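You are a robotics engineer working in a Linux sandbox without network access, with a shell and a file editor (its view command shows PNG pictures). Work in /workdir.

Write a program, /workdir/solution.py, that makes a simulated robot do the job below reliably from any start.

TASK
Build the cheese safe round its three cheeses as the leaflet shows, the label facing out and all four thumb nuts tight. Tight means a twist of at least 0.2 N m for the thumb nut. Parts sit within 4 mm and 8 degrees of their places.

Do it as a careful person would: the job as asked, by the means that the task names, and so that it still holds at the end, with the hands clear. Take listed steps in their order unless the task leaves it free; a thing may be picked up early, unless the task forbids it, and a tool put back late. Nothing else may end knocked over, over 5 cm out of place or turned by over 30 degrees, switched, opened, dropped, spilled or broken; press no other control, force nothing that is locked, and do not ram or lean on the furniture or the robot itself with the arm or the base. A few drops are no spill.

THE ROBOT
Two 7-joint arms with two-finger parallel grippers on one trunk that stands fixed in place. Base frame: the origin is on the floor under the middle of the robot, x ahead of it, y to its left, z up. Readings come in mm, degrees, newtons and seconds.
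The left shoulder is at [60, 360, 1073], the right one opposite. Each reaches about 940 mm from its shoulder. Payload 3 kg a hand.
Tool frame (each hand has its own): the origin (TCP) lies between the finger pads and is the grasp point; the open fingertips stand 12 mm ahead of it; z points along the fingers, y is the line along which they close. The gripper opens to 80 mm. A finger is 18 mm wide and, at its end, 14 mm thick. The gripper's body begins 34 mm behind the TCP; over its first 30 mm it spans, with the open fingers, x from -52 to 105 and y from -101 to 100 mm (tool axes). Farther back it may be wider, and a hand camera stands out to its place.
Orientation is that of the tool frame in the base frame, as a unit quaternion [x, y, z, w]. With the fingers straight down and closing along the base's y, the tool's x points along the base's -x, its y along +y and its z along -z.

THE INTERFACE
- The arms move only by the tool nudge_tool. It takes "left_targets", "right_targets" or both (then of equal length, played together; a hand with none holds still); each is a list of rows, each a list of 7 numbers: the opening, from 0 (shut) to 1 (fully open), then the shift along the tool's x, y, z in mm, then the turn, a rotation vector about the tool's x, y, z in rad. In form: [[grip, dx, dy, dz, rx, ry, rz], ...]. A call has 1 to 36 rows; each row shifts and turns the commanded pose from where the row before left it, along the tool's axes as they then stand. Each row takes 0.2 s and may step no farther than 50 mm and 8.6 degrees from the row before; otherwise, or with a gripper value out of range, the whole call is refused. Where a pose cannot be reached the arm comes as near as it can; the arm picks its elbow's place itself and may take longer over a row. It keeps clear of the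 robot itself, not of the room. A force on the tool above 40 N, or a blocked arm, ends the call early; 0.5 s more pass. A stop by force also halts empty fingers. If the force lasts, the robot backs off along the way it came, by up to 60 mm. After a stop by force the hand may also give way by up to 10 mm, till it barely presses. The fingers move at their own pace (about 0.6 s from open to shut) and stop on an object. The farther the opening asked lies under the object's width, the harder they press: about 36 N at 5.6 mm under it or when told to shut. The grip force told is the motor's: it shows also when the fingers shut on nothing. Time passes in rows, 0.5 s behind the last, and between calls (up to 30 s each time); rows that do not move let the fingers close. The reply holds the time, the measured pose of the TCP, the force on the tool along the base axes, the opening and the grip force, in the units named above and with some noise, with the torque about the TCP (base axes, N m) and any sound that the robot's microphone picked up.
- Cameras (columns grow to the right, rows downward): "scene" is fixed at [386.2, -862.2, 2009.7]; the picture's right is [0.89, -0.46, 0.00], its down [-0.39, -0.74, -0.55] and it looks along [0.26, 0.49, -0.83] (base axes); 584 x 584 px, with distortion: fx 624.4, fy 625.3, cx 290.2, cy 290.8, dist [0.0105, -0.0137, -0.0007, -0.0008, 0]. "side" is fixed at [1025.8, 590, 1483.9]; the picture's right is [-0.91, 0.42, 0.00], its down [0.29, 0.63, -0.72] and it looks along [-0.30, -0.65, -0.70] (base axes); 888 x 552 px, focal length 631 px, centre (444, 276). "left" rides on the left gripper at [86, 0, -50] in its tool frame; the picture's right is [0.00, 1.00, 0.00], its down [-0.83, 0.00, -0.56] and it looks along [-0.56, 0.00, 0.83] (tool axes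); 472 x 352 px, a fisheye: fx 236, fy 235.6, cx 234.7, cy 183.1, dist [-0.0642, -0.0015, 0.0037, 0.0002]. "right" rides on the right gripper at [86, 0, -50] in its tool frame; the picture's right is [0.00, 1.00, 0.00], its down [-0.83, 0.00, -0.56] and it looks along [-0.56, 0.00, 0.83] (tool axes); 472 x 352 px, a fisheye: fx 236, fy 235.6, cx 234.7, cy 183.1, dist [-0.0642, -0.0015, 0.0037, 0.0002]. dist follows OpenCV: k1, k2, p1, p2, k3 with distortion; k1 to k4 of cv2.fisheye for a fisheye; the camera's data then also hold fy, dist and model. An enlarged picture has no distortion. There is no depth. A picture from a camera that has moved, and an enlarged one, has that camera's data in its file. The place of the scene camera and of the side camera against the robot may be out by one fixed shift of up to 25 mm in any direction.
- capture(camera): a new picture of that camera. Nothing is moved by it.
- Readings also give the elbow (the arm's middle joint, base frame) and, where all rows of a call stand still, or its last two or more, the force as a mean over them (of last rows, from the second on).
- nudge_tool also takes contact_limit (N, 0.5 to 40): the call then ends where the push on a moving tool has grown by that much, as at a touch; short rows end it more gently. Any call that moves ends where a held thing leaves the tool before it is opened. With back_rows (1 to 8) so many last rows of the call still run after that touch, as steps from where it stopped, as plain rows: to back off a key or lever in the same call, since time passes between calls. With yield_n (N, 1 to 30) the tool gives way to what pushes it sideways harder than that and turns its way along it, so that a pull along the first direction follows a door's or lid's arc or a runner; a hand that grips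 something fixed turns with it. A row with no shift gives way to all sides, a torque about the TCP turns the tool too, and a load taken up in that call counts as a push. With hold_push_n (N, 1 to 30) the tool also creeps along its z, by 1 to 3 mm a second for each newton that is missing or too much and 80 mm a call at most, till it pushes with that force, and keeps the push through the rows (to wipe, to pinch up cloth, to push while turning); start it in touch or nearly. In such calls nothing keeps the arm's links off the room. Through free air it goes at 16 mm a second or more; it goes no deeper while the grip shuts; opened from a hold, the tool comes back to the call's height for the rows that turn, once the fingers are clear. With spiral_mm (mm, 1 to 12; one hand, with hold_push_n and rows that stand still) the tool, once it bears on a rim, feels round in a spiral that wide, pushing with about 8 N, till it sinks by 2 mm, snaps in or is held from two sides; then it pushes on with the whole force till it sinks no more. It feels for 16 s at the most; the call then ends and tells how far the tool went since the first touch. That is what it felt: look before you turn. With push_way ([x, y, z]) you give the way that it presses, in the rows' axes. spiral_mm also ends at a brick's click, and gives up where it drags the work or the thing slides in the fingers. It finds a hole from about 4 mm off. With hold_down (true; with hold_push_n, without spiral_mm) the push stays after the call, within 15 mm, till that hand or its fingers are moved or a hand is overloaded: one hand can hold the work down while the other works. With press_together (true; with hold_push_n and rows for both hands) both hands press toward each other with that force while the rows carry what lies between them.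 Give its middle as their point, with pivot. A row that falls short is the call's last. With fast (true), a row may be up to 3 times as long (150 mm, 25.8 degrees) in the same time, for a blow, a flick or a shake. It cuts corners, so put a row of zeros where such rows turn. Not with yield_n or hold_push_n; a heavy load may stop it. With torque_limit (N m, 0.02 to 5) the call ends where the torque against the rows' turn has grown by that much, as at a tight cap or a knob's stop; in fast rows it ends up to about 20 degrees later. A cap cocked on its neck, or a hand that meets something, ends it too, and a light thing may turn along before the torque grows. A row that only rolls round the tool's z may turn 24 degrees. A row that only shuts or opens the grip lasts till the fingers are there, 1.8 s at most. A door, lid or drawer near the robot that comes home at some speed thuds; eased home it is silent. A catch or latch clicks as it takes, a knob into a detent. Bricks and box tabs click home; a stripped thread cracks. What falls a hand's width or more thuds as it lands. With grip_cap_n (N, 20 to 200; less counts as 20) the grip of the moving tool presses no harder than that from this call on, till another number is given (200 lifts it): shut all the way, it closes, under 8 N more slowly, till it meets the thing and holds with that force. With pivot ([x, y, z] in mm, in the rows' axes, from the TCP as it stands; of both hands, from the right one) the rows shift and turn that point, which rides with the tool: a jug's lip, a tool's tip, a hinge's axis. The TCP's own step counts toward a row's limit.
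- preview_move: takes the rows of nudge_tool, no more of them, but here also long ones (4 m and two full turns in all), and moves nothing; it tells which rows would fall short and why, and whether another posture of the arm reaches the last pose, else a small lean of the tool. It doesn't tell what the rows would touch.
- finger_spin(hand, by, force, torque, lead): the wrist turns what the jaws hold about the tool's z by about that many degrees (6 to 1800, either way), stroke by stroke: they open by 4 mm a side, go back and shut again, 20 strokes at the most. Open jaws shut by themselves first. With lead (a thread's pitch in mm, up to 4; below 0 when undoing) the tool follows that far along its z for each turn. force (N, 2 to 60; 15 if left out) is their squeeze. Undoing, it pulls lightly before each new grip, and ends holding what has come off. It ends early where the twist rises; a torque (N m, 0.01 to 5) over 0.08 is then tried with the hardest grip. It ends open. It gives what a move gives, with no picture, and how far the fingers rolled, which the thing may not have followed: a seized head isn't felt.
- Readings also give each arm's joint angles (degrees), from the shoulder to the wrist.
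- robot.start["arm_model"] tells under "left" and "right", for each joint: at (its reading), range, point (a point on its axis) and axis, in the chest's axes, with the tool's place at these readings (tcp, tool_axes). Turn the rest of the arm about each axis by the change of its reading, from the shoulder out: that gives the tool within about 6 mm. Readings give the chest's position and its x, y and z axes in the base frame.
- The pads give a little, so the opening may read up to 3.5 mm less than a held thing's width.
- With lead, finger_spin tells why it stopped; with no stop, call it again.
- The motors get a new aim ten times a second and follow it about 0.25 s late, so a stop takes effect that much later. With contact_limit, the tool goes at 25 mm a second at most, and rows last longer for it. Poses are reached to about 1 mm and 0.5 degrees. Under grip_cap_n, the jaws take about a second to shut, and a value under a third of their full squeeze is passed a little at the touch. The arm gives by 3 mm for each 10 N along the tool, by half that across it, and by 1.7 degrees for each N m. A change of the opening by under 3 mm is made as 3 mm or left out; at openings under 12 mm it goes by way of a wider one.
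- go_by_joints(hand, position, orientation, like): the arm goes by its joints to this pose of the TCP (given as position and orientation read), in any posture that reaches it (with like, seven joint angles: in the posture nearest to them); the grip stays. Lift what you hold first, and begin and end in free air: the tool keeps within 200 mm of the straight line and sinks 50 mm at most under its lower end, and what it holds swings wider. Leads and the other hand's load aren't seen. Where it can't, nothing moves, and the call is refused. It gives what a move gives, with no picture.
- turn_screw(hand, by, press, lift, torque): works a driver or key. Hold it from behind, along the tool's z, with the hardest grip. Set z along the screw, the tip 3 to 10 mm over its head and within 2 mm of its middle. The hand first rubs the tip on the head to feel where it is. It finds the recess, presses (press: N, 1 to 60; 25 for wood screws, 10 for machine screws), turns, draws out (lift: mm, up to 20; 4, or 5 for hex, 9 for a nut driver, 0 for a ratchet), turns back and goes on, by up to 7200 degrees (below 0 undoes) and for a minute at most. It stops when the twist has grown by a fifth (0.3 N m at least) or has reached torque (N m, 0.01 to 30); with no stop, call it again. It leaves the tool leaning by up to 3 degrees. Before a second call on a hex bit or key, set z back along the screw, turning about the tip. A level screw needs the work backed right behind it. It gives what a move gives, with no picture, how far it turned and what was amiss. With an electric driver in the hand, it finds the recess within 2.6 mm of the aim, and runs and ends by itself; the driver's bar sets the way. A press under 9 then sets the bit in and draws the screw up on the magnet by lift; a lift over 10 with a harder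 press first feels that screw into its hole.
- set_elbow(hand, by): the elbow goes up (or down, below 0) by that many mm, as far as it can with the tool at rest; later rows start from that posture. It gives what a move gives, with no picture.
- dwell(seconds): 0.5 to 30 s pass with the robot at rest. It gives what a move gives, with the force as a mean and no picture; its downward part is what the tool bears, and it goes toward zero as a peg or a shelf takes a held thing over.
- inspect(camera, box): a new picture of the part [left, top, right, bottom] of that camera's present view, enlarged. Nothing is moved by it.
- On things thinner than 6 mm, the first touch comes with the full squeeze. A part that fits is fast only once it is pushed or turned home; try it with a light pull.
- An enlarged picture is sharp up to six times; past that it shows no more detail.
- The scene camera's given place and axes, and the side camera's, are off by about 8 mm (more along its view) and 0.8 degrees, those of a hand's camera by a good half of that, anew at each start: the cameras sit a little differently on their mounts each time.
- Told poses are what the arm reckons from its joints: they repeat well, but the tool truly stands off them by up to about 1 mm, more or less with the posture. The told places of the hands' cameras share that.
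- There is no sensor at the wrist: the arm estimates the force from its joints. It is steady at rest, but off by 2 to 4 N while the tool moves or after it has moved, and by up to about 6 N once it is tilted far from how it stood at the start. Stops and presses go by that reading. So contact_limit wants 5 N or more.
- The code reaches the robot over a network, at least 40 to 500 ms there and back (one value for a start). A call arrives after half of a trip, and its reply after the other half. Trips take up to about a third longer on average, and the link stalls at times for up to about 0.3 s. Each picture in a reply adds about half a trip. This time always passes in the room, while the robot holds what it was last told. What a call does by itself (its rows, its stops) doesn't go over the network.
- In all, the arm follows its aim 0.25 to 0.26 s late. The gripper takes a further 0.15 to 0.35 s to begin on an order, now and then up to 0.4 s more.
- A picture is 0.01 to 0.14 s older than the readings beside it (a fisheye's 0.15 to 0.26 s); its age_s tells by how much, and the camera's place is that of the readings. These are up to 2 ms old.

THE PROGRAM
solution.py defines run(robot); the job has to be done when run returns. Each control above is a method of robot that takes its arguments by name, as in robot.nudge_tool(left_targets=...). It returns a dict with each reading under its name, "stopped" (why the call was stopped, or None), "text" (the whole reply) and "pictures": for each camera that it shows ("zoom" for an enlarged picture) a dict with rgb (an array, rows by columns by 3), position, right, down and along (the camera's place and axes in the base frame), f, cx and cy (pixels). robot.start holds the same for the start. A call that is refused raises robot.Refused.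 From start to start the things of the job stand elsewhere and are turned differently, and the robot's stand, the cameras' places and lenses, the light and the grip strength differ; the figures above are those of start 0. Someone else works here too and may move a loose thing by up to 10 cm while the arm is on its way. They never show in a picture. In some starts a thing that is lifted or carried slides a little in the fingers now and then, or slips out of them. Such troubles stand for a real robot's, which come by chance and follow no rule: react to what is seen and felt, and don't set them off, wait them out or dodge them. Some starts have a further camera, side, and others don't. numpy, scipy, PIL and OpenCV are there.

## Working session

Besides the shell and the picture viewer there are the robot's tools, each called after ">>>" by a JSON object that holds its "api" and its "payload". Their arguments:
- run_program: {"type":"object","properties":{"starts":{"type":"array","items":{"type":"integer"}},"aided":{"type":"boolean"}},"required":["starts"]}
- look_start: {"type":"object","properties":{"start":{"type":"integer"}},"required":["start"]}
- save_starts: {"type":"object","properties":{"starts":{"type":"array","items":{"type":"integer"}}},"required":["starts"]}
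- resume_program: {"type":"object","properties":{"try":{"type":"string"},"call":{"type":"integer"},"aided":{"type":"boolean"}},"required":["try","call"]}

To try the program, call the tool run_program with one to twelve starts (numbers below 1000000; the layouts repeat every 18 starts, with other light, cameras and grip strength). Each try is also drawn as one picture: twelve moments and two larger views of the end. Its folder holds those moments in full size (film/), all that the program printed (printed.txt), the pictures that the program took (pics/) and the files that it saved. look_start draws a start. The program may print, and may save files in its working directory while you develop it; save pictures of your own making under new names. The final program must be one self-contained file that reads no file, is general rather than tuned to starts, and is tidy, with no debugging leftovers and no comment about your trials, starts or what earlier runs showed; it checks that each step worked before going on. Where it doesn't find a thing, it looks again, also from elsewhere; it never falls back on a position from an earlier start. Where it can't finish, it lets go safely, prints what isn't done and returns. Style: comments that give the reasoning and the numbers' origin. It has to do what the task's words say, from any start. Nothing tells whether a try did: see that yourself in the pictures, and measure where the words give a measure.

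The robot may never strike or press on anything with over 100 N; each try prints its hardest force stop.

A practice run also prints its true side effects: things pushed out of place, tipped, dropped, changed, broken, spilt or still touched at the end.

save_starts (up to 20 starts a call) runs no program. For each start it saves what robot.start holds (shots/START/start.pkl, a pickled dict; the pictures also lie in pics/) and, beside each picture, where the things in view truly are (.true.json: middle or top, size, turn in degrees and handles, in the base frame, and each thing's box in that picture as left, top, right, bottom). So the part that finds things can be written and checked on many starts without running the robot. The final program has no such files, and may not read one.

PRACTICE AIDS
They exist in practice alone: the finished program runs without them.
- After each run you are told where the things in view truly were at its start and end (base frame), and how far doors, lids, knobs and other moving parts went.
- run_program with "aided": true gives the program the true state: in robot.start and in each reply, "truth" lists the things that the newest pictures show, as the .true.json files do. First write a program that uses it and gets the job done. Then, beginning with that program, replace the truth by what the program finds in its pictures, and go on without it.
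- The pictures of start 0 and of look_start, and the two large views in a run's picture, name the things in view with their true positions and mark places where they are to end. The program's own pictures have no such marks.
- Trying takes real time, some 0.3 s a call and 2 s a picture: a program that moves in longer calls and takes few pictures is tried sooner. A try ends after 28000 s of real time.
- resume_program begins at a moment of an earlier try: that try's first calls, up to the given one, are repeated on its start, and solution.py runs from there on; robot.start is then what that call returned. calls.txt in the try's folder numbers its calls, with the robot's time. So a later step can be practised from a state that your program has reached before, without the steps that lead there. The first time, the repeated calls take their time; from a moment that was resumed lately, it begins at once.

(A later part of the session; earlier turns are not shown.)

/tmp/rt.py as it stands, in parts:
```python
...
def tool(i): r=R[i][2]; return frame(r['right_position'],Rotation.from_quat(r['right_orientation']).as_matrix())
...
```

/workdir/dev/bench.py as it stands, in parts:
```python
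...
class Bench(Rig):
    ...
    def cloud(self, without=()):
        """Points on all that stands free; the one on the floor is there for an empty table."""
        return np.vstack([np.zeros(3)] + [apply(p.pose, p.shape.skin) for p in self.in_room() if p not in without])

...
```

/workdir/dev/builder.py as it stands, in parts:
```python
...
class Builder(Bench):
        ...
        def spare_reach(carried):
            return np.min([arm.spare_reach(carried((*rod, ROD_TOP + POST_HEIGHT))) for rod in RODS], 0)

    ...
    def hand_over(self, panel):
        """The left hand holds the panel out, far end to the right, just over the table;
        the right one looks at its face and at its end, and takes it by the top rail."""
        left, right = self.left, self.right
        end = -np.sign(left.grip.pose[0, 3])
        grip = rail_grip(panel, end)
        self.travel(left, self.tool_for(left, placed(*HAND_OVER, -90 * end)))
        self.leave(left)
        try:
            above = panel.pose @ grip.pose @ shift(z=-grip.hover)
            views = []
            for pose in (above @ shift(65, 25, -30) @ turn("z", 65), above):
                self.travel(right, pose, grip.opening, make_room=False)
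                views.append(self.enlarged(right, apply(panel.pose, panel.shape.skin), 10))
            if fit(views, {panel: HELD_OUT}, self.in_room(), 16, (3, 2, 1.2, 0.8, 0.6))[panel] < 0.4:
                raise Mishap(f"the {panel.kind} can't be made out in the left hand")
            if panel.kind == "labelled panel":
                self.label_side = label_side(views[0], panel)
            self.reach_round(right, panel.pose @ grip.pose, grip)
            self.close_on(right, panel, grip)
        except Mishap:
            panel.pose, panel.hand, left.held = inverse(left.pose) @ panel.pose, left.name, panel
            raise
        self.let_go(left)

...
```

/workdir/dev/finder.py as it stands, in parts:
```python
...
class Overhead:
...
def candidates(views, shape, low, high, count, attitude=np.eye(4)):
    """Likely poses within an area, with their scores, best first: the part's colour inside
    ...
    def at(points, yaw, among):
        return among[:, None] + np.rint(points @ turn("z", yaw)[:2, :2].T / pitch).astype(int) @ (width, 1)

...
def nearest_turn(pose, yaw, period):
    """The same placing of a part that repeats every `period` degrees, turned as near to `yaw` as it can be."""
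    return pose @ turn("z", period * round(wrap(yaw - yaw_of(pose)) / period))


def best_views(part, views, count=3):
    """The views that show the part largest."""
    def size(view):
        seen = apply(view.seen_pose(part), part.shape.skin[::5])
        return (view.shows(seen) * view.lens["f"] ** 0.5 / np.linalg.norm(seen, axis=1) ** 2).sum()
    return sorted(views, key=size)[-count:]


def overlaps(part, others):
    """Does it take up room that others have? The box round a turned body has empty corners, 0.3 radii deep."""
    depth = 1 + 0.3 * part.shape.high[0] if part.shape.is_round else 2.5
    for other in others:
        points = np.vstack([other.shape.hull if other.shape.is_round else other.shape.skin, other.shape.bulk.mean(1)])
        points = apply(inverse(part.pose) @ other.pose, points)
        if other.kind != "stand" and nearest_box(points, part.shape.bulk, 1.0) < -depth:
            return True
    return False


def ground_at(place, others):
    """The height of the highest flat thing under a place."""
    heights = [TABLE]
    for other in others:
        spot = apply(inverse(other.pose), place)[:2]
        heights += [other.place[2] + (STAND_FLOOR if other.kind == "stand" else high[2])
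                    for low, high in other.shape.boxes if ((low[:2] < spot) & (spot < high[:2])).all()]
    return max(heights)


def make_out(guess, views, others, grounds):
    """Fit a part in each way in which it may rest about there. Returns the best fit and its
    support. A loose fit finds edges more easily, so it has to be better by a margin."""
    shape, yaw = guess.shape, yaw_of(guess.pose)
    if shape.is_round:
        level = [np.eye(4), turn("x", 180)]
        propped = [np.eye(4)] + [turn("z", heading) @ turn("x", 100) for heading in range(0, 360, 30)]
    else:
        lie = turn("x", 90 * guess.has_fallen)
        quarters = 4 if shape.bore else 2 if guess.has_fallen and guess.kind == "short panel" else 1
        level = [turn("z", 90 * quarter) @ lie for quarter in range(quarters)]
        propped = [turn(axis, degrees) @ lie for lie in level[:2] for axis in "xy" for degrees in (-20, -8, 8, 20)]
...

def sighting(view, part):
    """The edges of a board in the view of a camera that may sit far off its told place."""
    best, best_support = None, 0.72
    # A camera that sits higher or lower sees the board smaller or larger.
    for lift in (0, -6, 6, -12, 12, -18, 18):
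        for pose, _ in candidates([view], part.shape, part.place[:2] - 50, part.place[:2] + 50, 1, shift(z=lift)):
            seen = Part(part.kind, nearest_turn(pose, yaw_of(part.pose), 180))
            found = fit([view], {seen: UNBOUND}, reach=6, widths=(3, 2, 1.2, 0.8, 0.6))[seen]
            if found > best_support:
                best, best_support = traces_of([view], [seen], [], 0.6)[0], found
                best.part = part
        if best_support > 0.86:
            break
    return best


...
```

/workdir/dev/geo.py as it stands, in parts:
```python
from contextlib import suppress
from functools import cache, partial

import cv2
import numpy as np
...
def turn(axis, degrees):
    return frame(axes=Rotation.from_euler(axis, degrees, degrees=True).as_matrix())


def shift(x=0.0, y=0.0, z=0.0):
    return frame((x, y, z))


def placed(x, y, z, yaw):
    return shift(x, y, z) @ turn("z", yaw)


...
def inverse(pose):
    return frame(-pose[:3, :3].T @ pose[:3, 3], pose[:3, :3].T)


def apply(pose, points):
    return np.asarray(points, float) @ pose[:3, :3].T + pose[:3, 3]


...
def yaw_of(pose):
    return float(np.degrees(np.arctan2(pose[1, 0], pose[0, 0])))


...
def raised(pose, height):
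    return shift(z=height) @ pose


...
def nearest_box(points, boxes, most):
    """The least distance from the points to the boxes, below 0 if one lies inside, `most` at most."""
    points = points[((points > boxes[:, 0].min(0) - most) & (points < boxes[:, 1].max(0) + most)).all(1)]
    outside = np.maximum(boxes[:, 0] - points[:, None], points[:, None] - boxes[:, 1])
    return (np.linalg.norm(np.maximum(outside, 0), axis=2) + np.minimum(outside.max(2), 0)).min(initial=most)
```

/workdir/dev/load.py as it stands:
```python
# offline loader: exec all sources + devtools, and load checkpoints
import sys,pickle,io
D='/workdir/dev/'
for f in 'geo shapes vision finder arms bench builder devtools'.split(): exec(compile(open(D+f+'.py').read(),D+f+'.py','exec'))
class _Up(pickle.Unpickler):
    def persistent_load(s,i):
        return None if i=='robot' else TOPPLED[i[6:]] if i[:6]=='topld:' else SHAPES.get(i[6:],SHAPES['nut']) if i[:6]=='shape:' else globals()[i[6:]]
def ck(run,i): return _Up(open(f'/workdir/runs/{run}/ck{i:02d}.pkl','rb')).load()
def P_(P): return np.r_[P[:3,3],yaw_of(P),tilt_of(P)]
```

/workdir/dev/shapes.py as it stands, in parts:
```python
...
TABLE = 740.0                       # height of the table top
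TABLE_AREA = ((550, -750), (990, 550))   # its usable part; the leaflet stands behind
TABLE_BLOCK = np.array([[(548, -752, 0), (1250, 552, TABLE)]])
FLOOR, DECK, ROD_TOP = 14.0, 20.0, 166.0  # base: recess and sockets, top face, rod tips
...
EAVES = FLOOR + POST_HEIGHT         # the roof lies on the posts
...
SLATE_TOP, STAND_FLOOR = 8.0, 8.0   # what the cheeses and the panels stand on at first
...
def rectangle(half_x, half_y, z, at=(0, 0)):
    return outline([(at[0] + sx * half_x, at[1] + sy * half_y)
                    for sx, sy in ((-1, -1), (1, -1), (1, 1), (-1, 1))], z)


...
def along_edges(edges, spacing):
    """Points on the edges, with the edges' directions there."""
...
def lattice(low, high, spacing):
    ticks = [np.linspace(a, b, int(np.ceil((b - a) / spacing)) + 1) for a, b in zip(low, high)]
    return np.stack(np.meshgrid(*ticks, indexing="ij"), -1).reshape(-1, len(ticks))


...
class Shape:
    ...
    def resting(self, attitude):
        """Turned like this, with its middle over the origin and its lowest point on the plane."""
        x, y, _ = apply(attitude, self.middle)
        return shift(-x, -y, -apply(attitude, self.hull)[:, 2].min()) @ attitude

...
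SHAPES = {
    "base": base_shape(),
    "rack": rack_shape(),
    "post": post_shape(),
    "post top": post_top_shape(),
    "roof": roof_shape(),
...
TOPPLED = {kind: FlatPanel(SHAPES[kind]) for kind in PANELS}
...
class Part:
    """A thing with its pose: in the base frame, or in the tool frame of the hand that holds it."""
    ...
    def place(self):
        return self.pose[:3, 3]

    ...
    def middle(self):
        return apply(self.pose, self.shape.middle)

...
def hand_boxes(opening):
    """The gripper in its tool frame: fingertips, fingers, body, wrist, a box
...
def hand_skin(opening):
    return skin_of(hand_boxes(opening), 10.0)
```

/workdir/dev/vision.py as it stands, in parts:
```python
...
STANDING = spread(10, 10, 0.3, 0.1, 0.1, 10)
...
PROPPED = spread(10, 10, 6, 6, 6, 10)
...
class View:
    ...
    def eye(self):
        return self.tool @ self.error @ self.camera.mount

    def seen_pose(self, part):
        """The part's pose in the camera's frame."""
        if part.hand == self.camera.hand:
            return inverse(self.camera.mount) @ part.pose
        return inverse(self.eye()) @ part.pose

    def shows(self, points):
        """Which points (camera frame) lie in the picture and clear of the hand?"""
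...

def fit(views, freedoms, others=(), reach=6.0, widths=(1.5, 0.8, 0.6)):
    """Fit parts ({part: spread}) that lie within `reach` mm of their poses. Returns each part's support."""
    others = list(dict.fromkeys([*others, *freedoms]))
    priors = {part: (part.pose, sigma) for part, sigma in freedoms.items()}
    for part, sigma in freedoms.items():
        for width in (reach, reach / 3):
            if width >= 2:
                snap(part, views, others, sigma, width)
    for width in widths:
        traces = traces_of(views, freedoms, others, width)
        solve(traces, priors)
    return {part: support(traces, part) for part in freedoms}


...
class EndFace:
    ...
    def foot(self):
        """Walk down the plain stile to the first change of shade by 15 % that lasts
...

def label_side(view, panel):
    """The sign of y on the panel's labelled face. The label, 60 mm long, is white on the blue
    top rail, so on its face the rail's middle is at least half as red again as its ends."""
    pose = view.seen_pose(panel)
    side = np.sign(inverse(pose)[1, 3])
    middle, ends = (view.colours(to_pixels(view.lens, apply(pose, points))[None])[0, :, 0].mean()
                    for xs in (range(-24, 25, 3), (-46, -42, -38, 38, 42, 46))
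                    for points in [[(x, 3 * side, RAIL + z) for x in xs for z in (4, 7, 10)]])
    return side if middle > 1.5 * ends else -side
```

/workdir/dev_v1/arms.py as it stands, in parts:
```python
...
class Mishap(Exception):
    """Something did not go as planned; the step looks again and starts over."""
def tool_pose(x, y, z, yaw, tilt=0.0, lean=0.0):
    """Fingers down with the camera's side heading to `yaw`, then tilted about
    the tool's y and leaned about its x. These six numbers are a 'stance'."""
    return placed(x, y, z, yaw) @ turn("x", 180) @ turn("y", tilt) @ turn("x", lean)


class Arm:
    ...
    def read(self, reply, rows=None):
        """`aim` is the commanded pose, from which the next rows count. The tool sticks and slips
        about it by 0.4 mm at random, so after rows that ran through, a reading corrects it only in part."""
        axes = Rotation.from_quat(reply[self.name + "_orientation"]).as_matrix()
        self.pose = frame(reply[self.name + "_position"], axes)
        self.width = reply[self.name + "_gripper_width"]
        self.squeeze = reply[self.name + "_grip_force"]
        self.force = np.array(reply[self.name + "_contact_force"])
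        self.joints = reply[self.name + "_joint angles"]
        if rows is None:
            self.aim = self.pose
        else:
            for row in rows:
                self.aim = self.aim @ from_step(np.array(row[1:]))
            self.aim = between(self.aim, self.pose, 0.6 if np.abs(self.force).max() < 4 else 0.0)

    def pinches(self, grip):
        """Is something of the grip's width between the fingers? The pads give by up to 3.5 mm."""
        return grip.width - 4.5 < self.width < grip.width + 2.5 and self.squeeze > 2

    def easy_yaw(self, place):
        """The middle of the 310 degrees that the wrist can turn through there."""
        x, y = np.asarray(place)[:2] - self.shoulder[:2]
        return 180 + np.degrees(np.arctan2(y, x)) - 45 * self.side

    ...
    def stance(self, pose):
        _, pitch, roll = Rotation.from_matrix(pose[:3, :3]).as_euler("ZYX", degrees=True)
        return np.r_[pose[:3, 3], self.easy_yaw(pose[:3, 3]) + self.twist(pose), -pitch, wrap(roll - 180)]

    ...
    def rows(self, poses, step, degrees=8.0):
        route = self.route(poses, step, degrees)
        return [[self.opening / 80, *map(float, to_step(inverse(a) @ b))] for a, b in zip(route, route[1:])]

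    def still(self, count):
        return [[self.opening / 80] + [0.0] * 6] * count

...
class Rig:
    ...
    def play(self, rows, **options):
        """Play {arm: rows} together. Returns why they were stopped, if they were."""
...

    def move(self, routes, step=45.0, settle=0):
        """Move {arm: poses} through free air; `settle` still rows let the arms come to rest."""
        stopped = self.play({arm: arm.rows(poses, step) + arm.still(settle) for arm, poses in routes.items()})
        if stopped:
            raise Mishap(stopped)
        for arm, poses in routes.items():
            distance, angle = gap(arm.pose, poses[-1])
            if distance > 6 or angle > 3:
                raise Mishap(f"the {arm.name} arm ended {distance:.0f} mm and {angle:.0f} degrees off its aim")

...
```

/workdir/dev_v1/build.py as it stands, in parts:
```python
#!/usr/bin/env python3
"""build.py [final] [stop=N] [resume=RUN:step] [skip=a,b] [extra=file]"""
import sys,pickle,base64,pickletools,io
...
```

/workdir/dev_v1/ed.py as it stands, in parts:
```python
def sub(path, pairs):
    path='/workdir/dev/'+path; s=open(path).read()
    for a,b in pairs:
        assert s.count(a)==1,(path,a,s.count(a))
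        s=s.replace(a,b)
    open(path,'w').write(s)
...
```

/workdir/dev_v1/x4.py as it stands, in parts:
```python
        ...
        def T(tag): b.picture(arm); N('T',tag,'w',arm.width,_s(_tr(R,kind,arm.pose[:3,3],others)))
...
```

```bash
cd /workdir; cat > dev/routes.py <<'E'


# ----------------------------------------------------------------------------
# Routes for sliding and for carrying
# ----------------------------------------------------------------------------

ROOM = ((200, -1100), (1300, 900))      # more than the hands can reach


def hand_and_load(opening, held=None):
    return np.vstack([hand_skin(opening)] + ([apply(held.pose, held.shape.skin)] if held else []))


def clearance(tool, opening, cloud, held=None):
    """How near the hand, and what it holds, come to the cloud's points (up to 25 mm)."""
    least = nearest_box(apply(inverse(tool), cloud), hand_boxes(opening), 25.0)
    if held:
        least = nearest_box(apply(inverse(tool @ held.pose), cloud), held.shape.bulk, least)
    return least


def table_clearance(tool, opening, held=None):
    return nearest_box(apply(tool, hand_and_load(opening, held)), TABLE_BLOCK, 25.0)


def room_map(things, area):
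    """A function that tells how far points are, seen from above, from the things and from the area's border."""
    low, high = np.array(area)
    free = np.pad(np.ones((high - low) // 2, np.uint8), 1)

    def cells(points):
        index = ((points[..., :2] - low) / 2 + 1).astype(int).clip(0, np.array(free.shape) - 1)
        return index[..., 0], index[..., 1]

    free[cells(things)] = 0
    distances = 2 * cv2.distanceTransform(free, cv2.DIST_L2, 5)
    return lambda points: distances[cells(points)]


def ticks_through(place, low, high):
    """Lattice lines 10 mm apart, in x and in y, that cover an area and cross at the place; and its index among them."""
    before = np.maximum(np.ceil((place[:2] - low) / 10), 0).astype(int)
    return [np.arange(p - 10 * n, max(p, end) + 10, 10) for p, n, end in zip(place, before, high)], tuple(before)


def cheapest_route(where, toll, first, goal_cost):
    """Search a lattice of three dimensions, in which a step costs its length by `where` times
    the toll. Returns `where` along the way from the node `first` to the best goal, or None."""
    number = np.arange(toll.size).reshape(toll.shape)
    nodes, links = np.argwhere(np.isfinite(toll)), []
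    for move in lattice((-1, -1, -1), (1, 1, 1), 1)[:13].astype(int):   # the other 13 are their opposites
        inner = nodes[((nodes + move >= 0) & (nodes + move < toll.shape)).all(1)]
        a, b = tuple(inner.T), tuple((inner + move).T)
        cost = np.linalg.norm(where[a] - where[b], axis=1) * (toll[a] + toll[b]) / 2
        links.append(np.column_stack([number[a], number[b], cost])[np.isfinite(cost)])
    links = np.vstack(links)
    graph = coo_matrix((links[:, 2], links[:, :2].T.astype(int)), shape=(toll.size,) * 2)
    cost, before = dijkstra(graph, directed=False, indices=number[first], return_predecessors=True)
    cost += goal_cost.ravel()
    route = [cost.argmin()]
    while before[route[-1]] >= 0:
        route.append(before[route[-1]])
    return where.reshape(toll.size, -1)[route[::-1]] if np.isfinite(cost.min()) else None


def slide_route(arm, tool, start, half, cloud, area, turns, goal_cost):
    """The poses of a board with these half sizes, slid from `start` by the hand at `tool`, on the cheapest
    way to a good goal; or None. goal_cost takes a function that carries a point of the board to all
    poses of the lattice, and their yaws. A degree of turn counts as 2 mm."""
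    (xs, ys), first = ticks_through(start[:3, 3], *TABLE_AREA)
    x, y, yaws = np.meshgrid(xs, ys, yaw_of(start) + turns, indexing="ij")
    cos, sin = np.cos(np.radians(yaws)), np.sin(np.radians(yaws))

    def carried(point):
        return np.stack([x + cos * point[0] - sin * point[1], y + sin * point[0] + cos * point[1],
                         np.full(x.shape, TABLE + point[2])], -1)

    def room_for(points, room):
        return np.min([room(carried(point)) for point in points], 0)

    hold = inverse(start) @ tool
    fingers = apply(hold, lattice((-9, -arm.opening / 2 - 22, 0), (9, arm.opening / 2 + 22, 0), 200))
    body = apply(hold, np.vstack([lattice((-35, -104, 0), (35, 104, 0), 35), lattice((70, 0, 0), (110, 0, 0), 20)]))
    outline = np.vstack([along_edges(rectangle(*half, 0), 12)[0], lattice((-half[0], -half[1], 0), (*half, 0), 300)])
    room = np.min([room_for(outline, room_map(cloud, area)),
                   room_for(fingers, room_map(cloud[cloud[:, 2] > tool[2, 3] - 15], TABLE_AREA)),
                   room_for(body, room_map(cloud[cloud[:, 2] > tool[2, 3] + 28], ROOM)) - 14], 0)
    places = carried(hold[:3, 3])
    twist = arm.easy_yaw(tool[:3, 3]) + arm.twist(tool) + turns - arm.easy_yaw(places)
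    possible = (room > 3) & (arm.spare_reach(places) > 6) & (np.abs(twist) < 145)
    toll = np.where(possible, 1 + 150 / room.clip(3) ** 2, np.inf)
    first += (np.abs(turns).argmin(),)
    toll[first] = 1
    route = cheapest_route(np.stack([x, y, 2 * yaws], -1), toll, first,
                           np.where(room > 8, goal_cost(carried, yaws), np.inf))
    return None if route is None else [placed(*node[:2], TABLE, node[2] / 2) for node in route]


def least_heights(body, xs, ys, stages, cloud):
    """How high the TCP has to be at each place and in each stage of its turn for the body's
    points to pass 4 mm over the table, and 8 mm over or 10 mm beside all that stands on it."""
    low = np.array([xs[0], ys[0]]) - 350
    grid = np.stack(np.meshgrid(np.arange(low[0], xs[-1] + 350, 5), np.arange(low[1], ys[-1] + 350, 5),
                                indexing="ij"), -1)
    skyline = (TABLE + 4) * ((grid > TABLE_BLOCK[0, 0, :2]) & (grid < TABLE_BLOCK[0, 1, :2])).all(-1)
    cells = np.rint((cloud[:, :2] - low) / 5).astype(int).clip(0, np.array(skyline.shape) - 1)
    np.maximum.at(skyline, tuple(cells.T), cloud[:, 2] + 8)
    skyline = cv2.dilate(skyline, cv2.getStructuringElement(cv2.MORPH_ELLIPSE, (5, 5)))
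    width = skyline.shape[1]
    nodes = (70 + 2 * np.arange(len(xs)))[:, None, None] * width + (70 + 2 * np.arange(len(ys)))[:, None]
    heights = []
    for angles in stages:
        points = apply(tool_pose(0, 0, 0, *angles), body)
        points = points[np.argsort(points[:, 2])]
        offsets, lowest = np.unique(np.rint(points[:, :2] / 5).astype(int) @ (width, 1), return_index=True)
        heights.append((skyline.ravel()[nodes + offsets] - points[lowest, 2]).max(-1))
    return np.stack(heights, -1)


def carry_route(arm, goal, cloud):
    """Poses that keep the load low, over bare table and away from its edge, so that a slip does least harm."""
    part, start, end = arm.held, arm.stance(arm.aim), arm.stance(goal)
    stages = np.linspace(start[3:], end[3:], int(np.linalg.norm(end[3:] - start[3:]) / 7.9) + 2)
    (xs, ys), first = ticks_through(start, np.minimum(start, end)[:2] - 120, np.maximum(start, end)[:2] + 120)
    floor = min(start[2], end[2])
    x, y, stage = np.meshgrid(xs, ys, np.arange(len(stages)), indexing="ij")
    z = np.maximum(least_heights(hand_and_load(arm.opening, part), xs, ys, stages, cloud), floor)
    places, tools = np.stack([x, y, z], -1), [tool_pose(0, 0, 0, *angles) for angles in stages]
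    load = places + [apply(tool @ part.pose, part.shape.middle) for tool in tools]
    spare = np.stack([arm.spare_reach(places[:, :, i], tool[:3, 2]) for i, tool in enumerate(tools)], -1)
    # A falling part can hit what is within its own size; from 110 mm inside the edge it rarely leaves the table.
    size = np.linalg.norm(part.shape.high)
    toll = (1 + (z - floor) / 20 + 3 * (1 - room_map(cloud, ROOM)(load) / size).clip(0)
            + (TABLE_AREA[0][0] + 110 - load[..., 0]).clip(0) / 20
            + 30 * ((spare < 8) | (np.abs(stages[:, 0] - arm.easy_yaw(places)) > 150)))
    goal_cost = np.full(toll.shape, np.inf)
    goal_cost[np.abs(xs - end[0]).argmin(), np.abs(ys - end[1]).argmin(), -1] = 0
    route = cheapest_route(np.concatenate([places, 8.0 * stage[..., None]], -1), toll, (*first, 0), goal_cost)
    route[-1, :2] = end[:2]
    route[[0, -1], 2] = np.maximum(route[[0, -1], 2], (start[2], end[2]))
    # It rises early: dropped right beside an obstacle, a tall part would topple onto it.
    way = np.r_[0, np.linalg.norm(np.diff(route[:, :2], axis=0), axis=1).cumsum()]
    ahead = way - way[:, None]
    route[:, 2] = np.where((ahead > -21) & (ahead < 21 + 0.6 * part.shape.high[2]), route[:, 2], 0).max(1)
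    return [tool_pose(*node[:3], *stages[round(node[3] / 8)]) for node in [*route[:-1:2], route[-1]]] + [goal]
E
cat > /tmp/e4.py <<'E'
exec(open('/workdir/dev/ed.py').read())
sub('shapes.py',[("[[(548, -752, 0), (1250, 552, TABLE)]])","[[(545, -755, 0), (1250, 555, TABLE)]])   # what the hands keep out of")])
sub('arms.py',[('''        x, y = np.asarray(place)[:2] - self.shoulder[:2]
''','''        x, y = np.moveaxis(np.asarray(place)[..., :2] - self.shoulder[:2], -1, 0)
'''),
('''        self.joints = reply''','''        self.moment = np.array(reply[self.name + "_moment"])
        self.joints = reply'''),
('''    def move(self, routes, step=45.0, settle=0):
        """Move {arm: poses} through free air; `settle` still rows let the arms come to rest."""
        stopped = self.play({arm: arm.rows(poses, step) + arm.still(settle) for arm, poses in routes.items()})
        if stopped:
            raise Mishap(stopped)
        for arm, poses in routes.items():
''','''    def move(self, routes, step=45.0, settle=0):
        """Move {arm: poses} through free air; `settle` still rows let the arms come to rest."""
        stopped = self.play({arm: arm.rows(poses, step) + arm.still(settle) for arm, poses in routes.items()})
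        if stopped:
            raise Mishap(stopped)
        for arm, poses in routes.items():
            if arm.held and not arm.pinches(arm.grip):
                raise Mishap(f"the {arm.held.kind} has left the fingers")
''')])
sub('vision.py',[('''def label_side(view, panel):
    """The sign of y on the panel's labelled face. The label, 60 mm long, is white on the blue
    top rail, so on its face the rail's middle is at least half as red again as its ends."""
''','''def shows_label(view, panel):
    """The label, 60 mm long, is white on the blue top rail. So on its
    face the rail's middle is at least half as red again as its ends."""
'''),
('''    return side if middle > 1.5 * ends else -side
''','''    return middle > 1.5 * ends


def label_side(view, panel):
    """The sign of y on the panel's labelled face."""
    return np.sign(inverse(view.seen_pose(panel))[1, 3]) * (1 if shows_label(view, panel) else -1)
''')])
# move the search helpers to the end of finder.py
s=open('/workdir/dev/finder.py').read(); i=s.index('def best_views'); j=s.index('def sighting'); s=s[:i]+s[j:]
s+='''

def best_views(part, views, count=3):
    """The views that show the part largest."""
    def size(view):
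        seen = apply(view.seen_pose(part), part.shape.skin[::5])
        return (view.shows(seen) * view.lens["f"] ** 0.5 / np.linalg.norm(seen, axis=1) ** 2).sum()
    return sorted(views, key=size)[-count:]


def overlaps(part, others):
    """Does it take up room that others have? The box round a turned body has empty corners, 0.3 radii deep;
    the lie of a toppled part is known to about 4 mm."""
    shape = part.shape
    depth = 1 + 0.3 * shape.high[0] if shape.is_round else 4.0 if part.has_fallen else 2.5
    for other in others:
        points = np.vstack([other.shape.hull if other.shape.is_round else other.shape.skin, other.shape.bulk.mean(1)])
        points = apply(inverse(part.pose) @ other.pose, points)
        if other.kind != "stand" and nearest_box(points, shape.bulk, 1.0) < -depth:
            return True
    return False


def ground_at(place, others):
    """The height of the highest flat thing at a place."""
    heights = [TABLE]
    for other in others:
        spot = apply(inverse(other.pose), place)[:2]
        heights += [other.place[2] + (STAND_FLOOR if other.kind == "stand" else high[2])
                    for low, high in other.shape.boxes if ((low[:2] < spot) & (spot < high[:2])).all()]
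    return max(heights)


def make_out(guess, views, others):
    """Fit a part in each way in which it may rest about there: level, or propped up by something. Returns
    the best fit and its support. A loose fit finds edges more easily, so it has to be better by a margin."""
    shape, yaw, ground = guess.shape, yaw_of(guess.pose), ground_at(guess.middle, others)
    if shape.is_round:
        level = [np.eye(4), turn("x", 180)]
        propped = [np.eye(4)] + [turn("z", heading) @ turn("x", 100) for heading in range(0, 360, 30)]
    else:
        # A post's grooves and a short panel's length are easily mistaken by a quarter turn.
        quarters = 4 if shape.bore else 2 if guess.has_fallen and guess.kind == "short panel" else 1
        level = [turn("z", 90 * quarter) @ turn("x", 90 * guess.has_fallen) for quarter in range(quarters)]
        propped = [turn(axis, degrees) @ lie for lie in level[:2] for axis in "xy" for degrees in (-20, -8, 8, 20)]
    # Over the base, a part may also have dropped into its seat or be caught on the rods.
    seats = TABLE + np.array([FLOOR, EAVES, ROD_TOP - 6, ROD_TOP]) if max(ground, guess.place[2]) > TABLE + 15 else []
    fits = []
    for attitudes, heights, sigma, margin in ((level, {TABLE, ground, *seats}, STANDING, 0),
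                                              (propped, {TABLE, ground}, PROPPED, 0.08)):
        for attitude, height in product(attitudes, heights):
            part = Part(guess.kind, placed(*guess.middle[:2], height, yaw) @ shape.resting(attitude), shape=shape)
            support = fit(views, {part: sigma}, others, 8 if shape.is_round else 14, FROM_AFAR)[part]
            if apply(part.pose, shape.hull)[:, 2].min() > TABLE - 6 and not overlaps(part, others):
                fits.append((part, support - margin))
    return max(fits, key=lambda found: found[1], default=(guess, 0.0))


def likely_places(part, views, area, others):
    """Where a missing part may be, standing or toppled, likeliest first."""
    kind = part.kind
    ways = [(SHAPES[kind], np.eye(4))]
    if kind in TOPPLED:
        ways.append((TOPPLED[kind], TOPPLED[kind].resting(turn("x", 90))))
    heights = {0, 16, 16 * min(round((part.place[2] - TABLE) / 16), 10)}    # no higher than the rods
    found = [(Part(kind, pose, shape=shape), score) for (shape, attitude), height in product(ways, heights)
             for pose, score in candidates(views, shape, *area, 7, raised(attitude, height))]
    if not part.has_fallen:     # right below, in its slot or seat, it hardly stands out
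        found.append((Part(kind, placed(*part.place, yaw_of(part.pose))), 0.2))
    tried = [other for other in others if other.kind == kind]
    for guess, _ in sorted(found, key=lambda pair: -pair[1])[:24]:
        if not any(np.linalg.norm((guess.middle - other.middle)[:2]) < 10 and guess.has_fallen == other.has_fallen
                   for other in tried):
            tried.append(guess)
            guess, support = make_out(guess, best_views(guess, views), others)
            if support > 0.4:
                yield guess


def oriented(found, last, views):
    """The outline tells neither a part's front nor a toppled part's top. It has
    turned as little as can be since its last pose, and has toppled over its foot."""
    pose = found.pose
    if found.shape not in TOPPLED.values():
        return nearest_turn(pose, yaw_of(last), found.shape.period)
    ends = [pose, pose @ shift(z=found.shape.high[2]) @ turn("y", 180)]
    if found.kind == "labelled panel":
        for end in ends:
            if sum(shows_label(view, Part(found.kind, end)) for view in views) > len(views) / 2:
                return end
        # Face down, it rests on its knob, which raises the stile to the label's right by 4 degrees.
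        if 0.03 < abs(pose[2, 0]) < 0.1:
            return max(ends, key=lambda end: end[2, 0] * end[2, 1])
    return max(ends, key=lambda end: end[:3, 2] @ (found.middle - last[:3, 3] + 100 * last[:3, 2]))
'''
open('/workdir/dev/finder.py','w').write(s)
sub('geo.py',[("from functools import cache, partial\n","from functools import cache, partial\nfrom itertools import islice, product\n")])
sub('finder.py',[("reach=6, widths=(3, 2, 1.2, 0.8, 0.6))","reach=6, widths=FROM_AFAR)")])
sub('vision.py',[('''def fit(views, freedoms''','''FROM_AFAR = (3, 2, 1.2, 0.8, 0.6)   # mm within which edges are taken, round by round, after a rough guess


def fit(views, freedoms''')])
sub('builder.py',[("16, (3, 2, 1.2, 0.8, 0.6))","16, FROM_AFAR)")])
for f in ('build.py','load.py'):
    sub(f,[("finder arms bench","finder arms routes bench")])
E
python3 /tmp/e4.py
```

```text
(no output)
```

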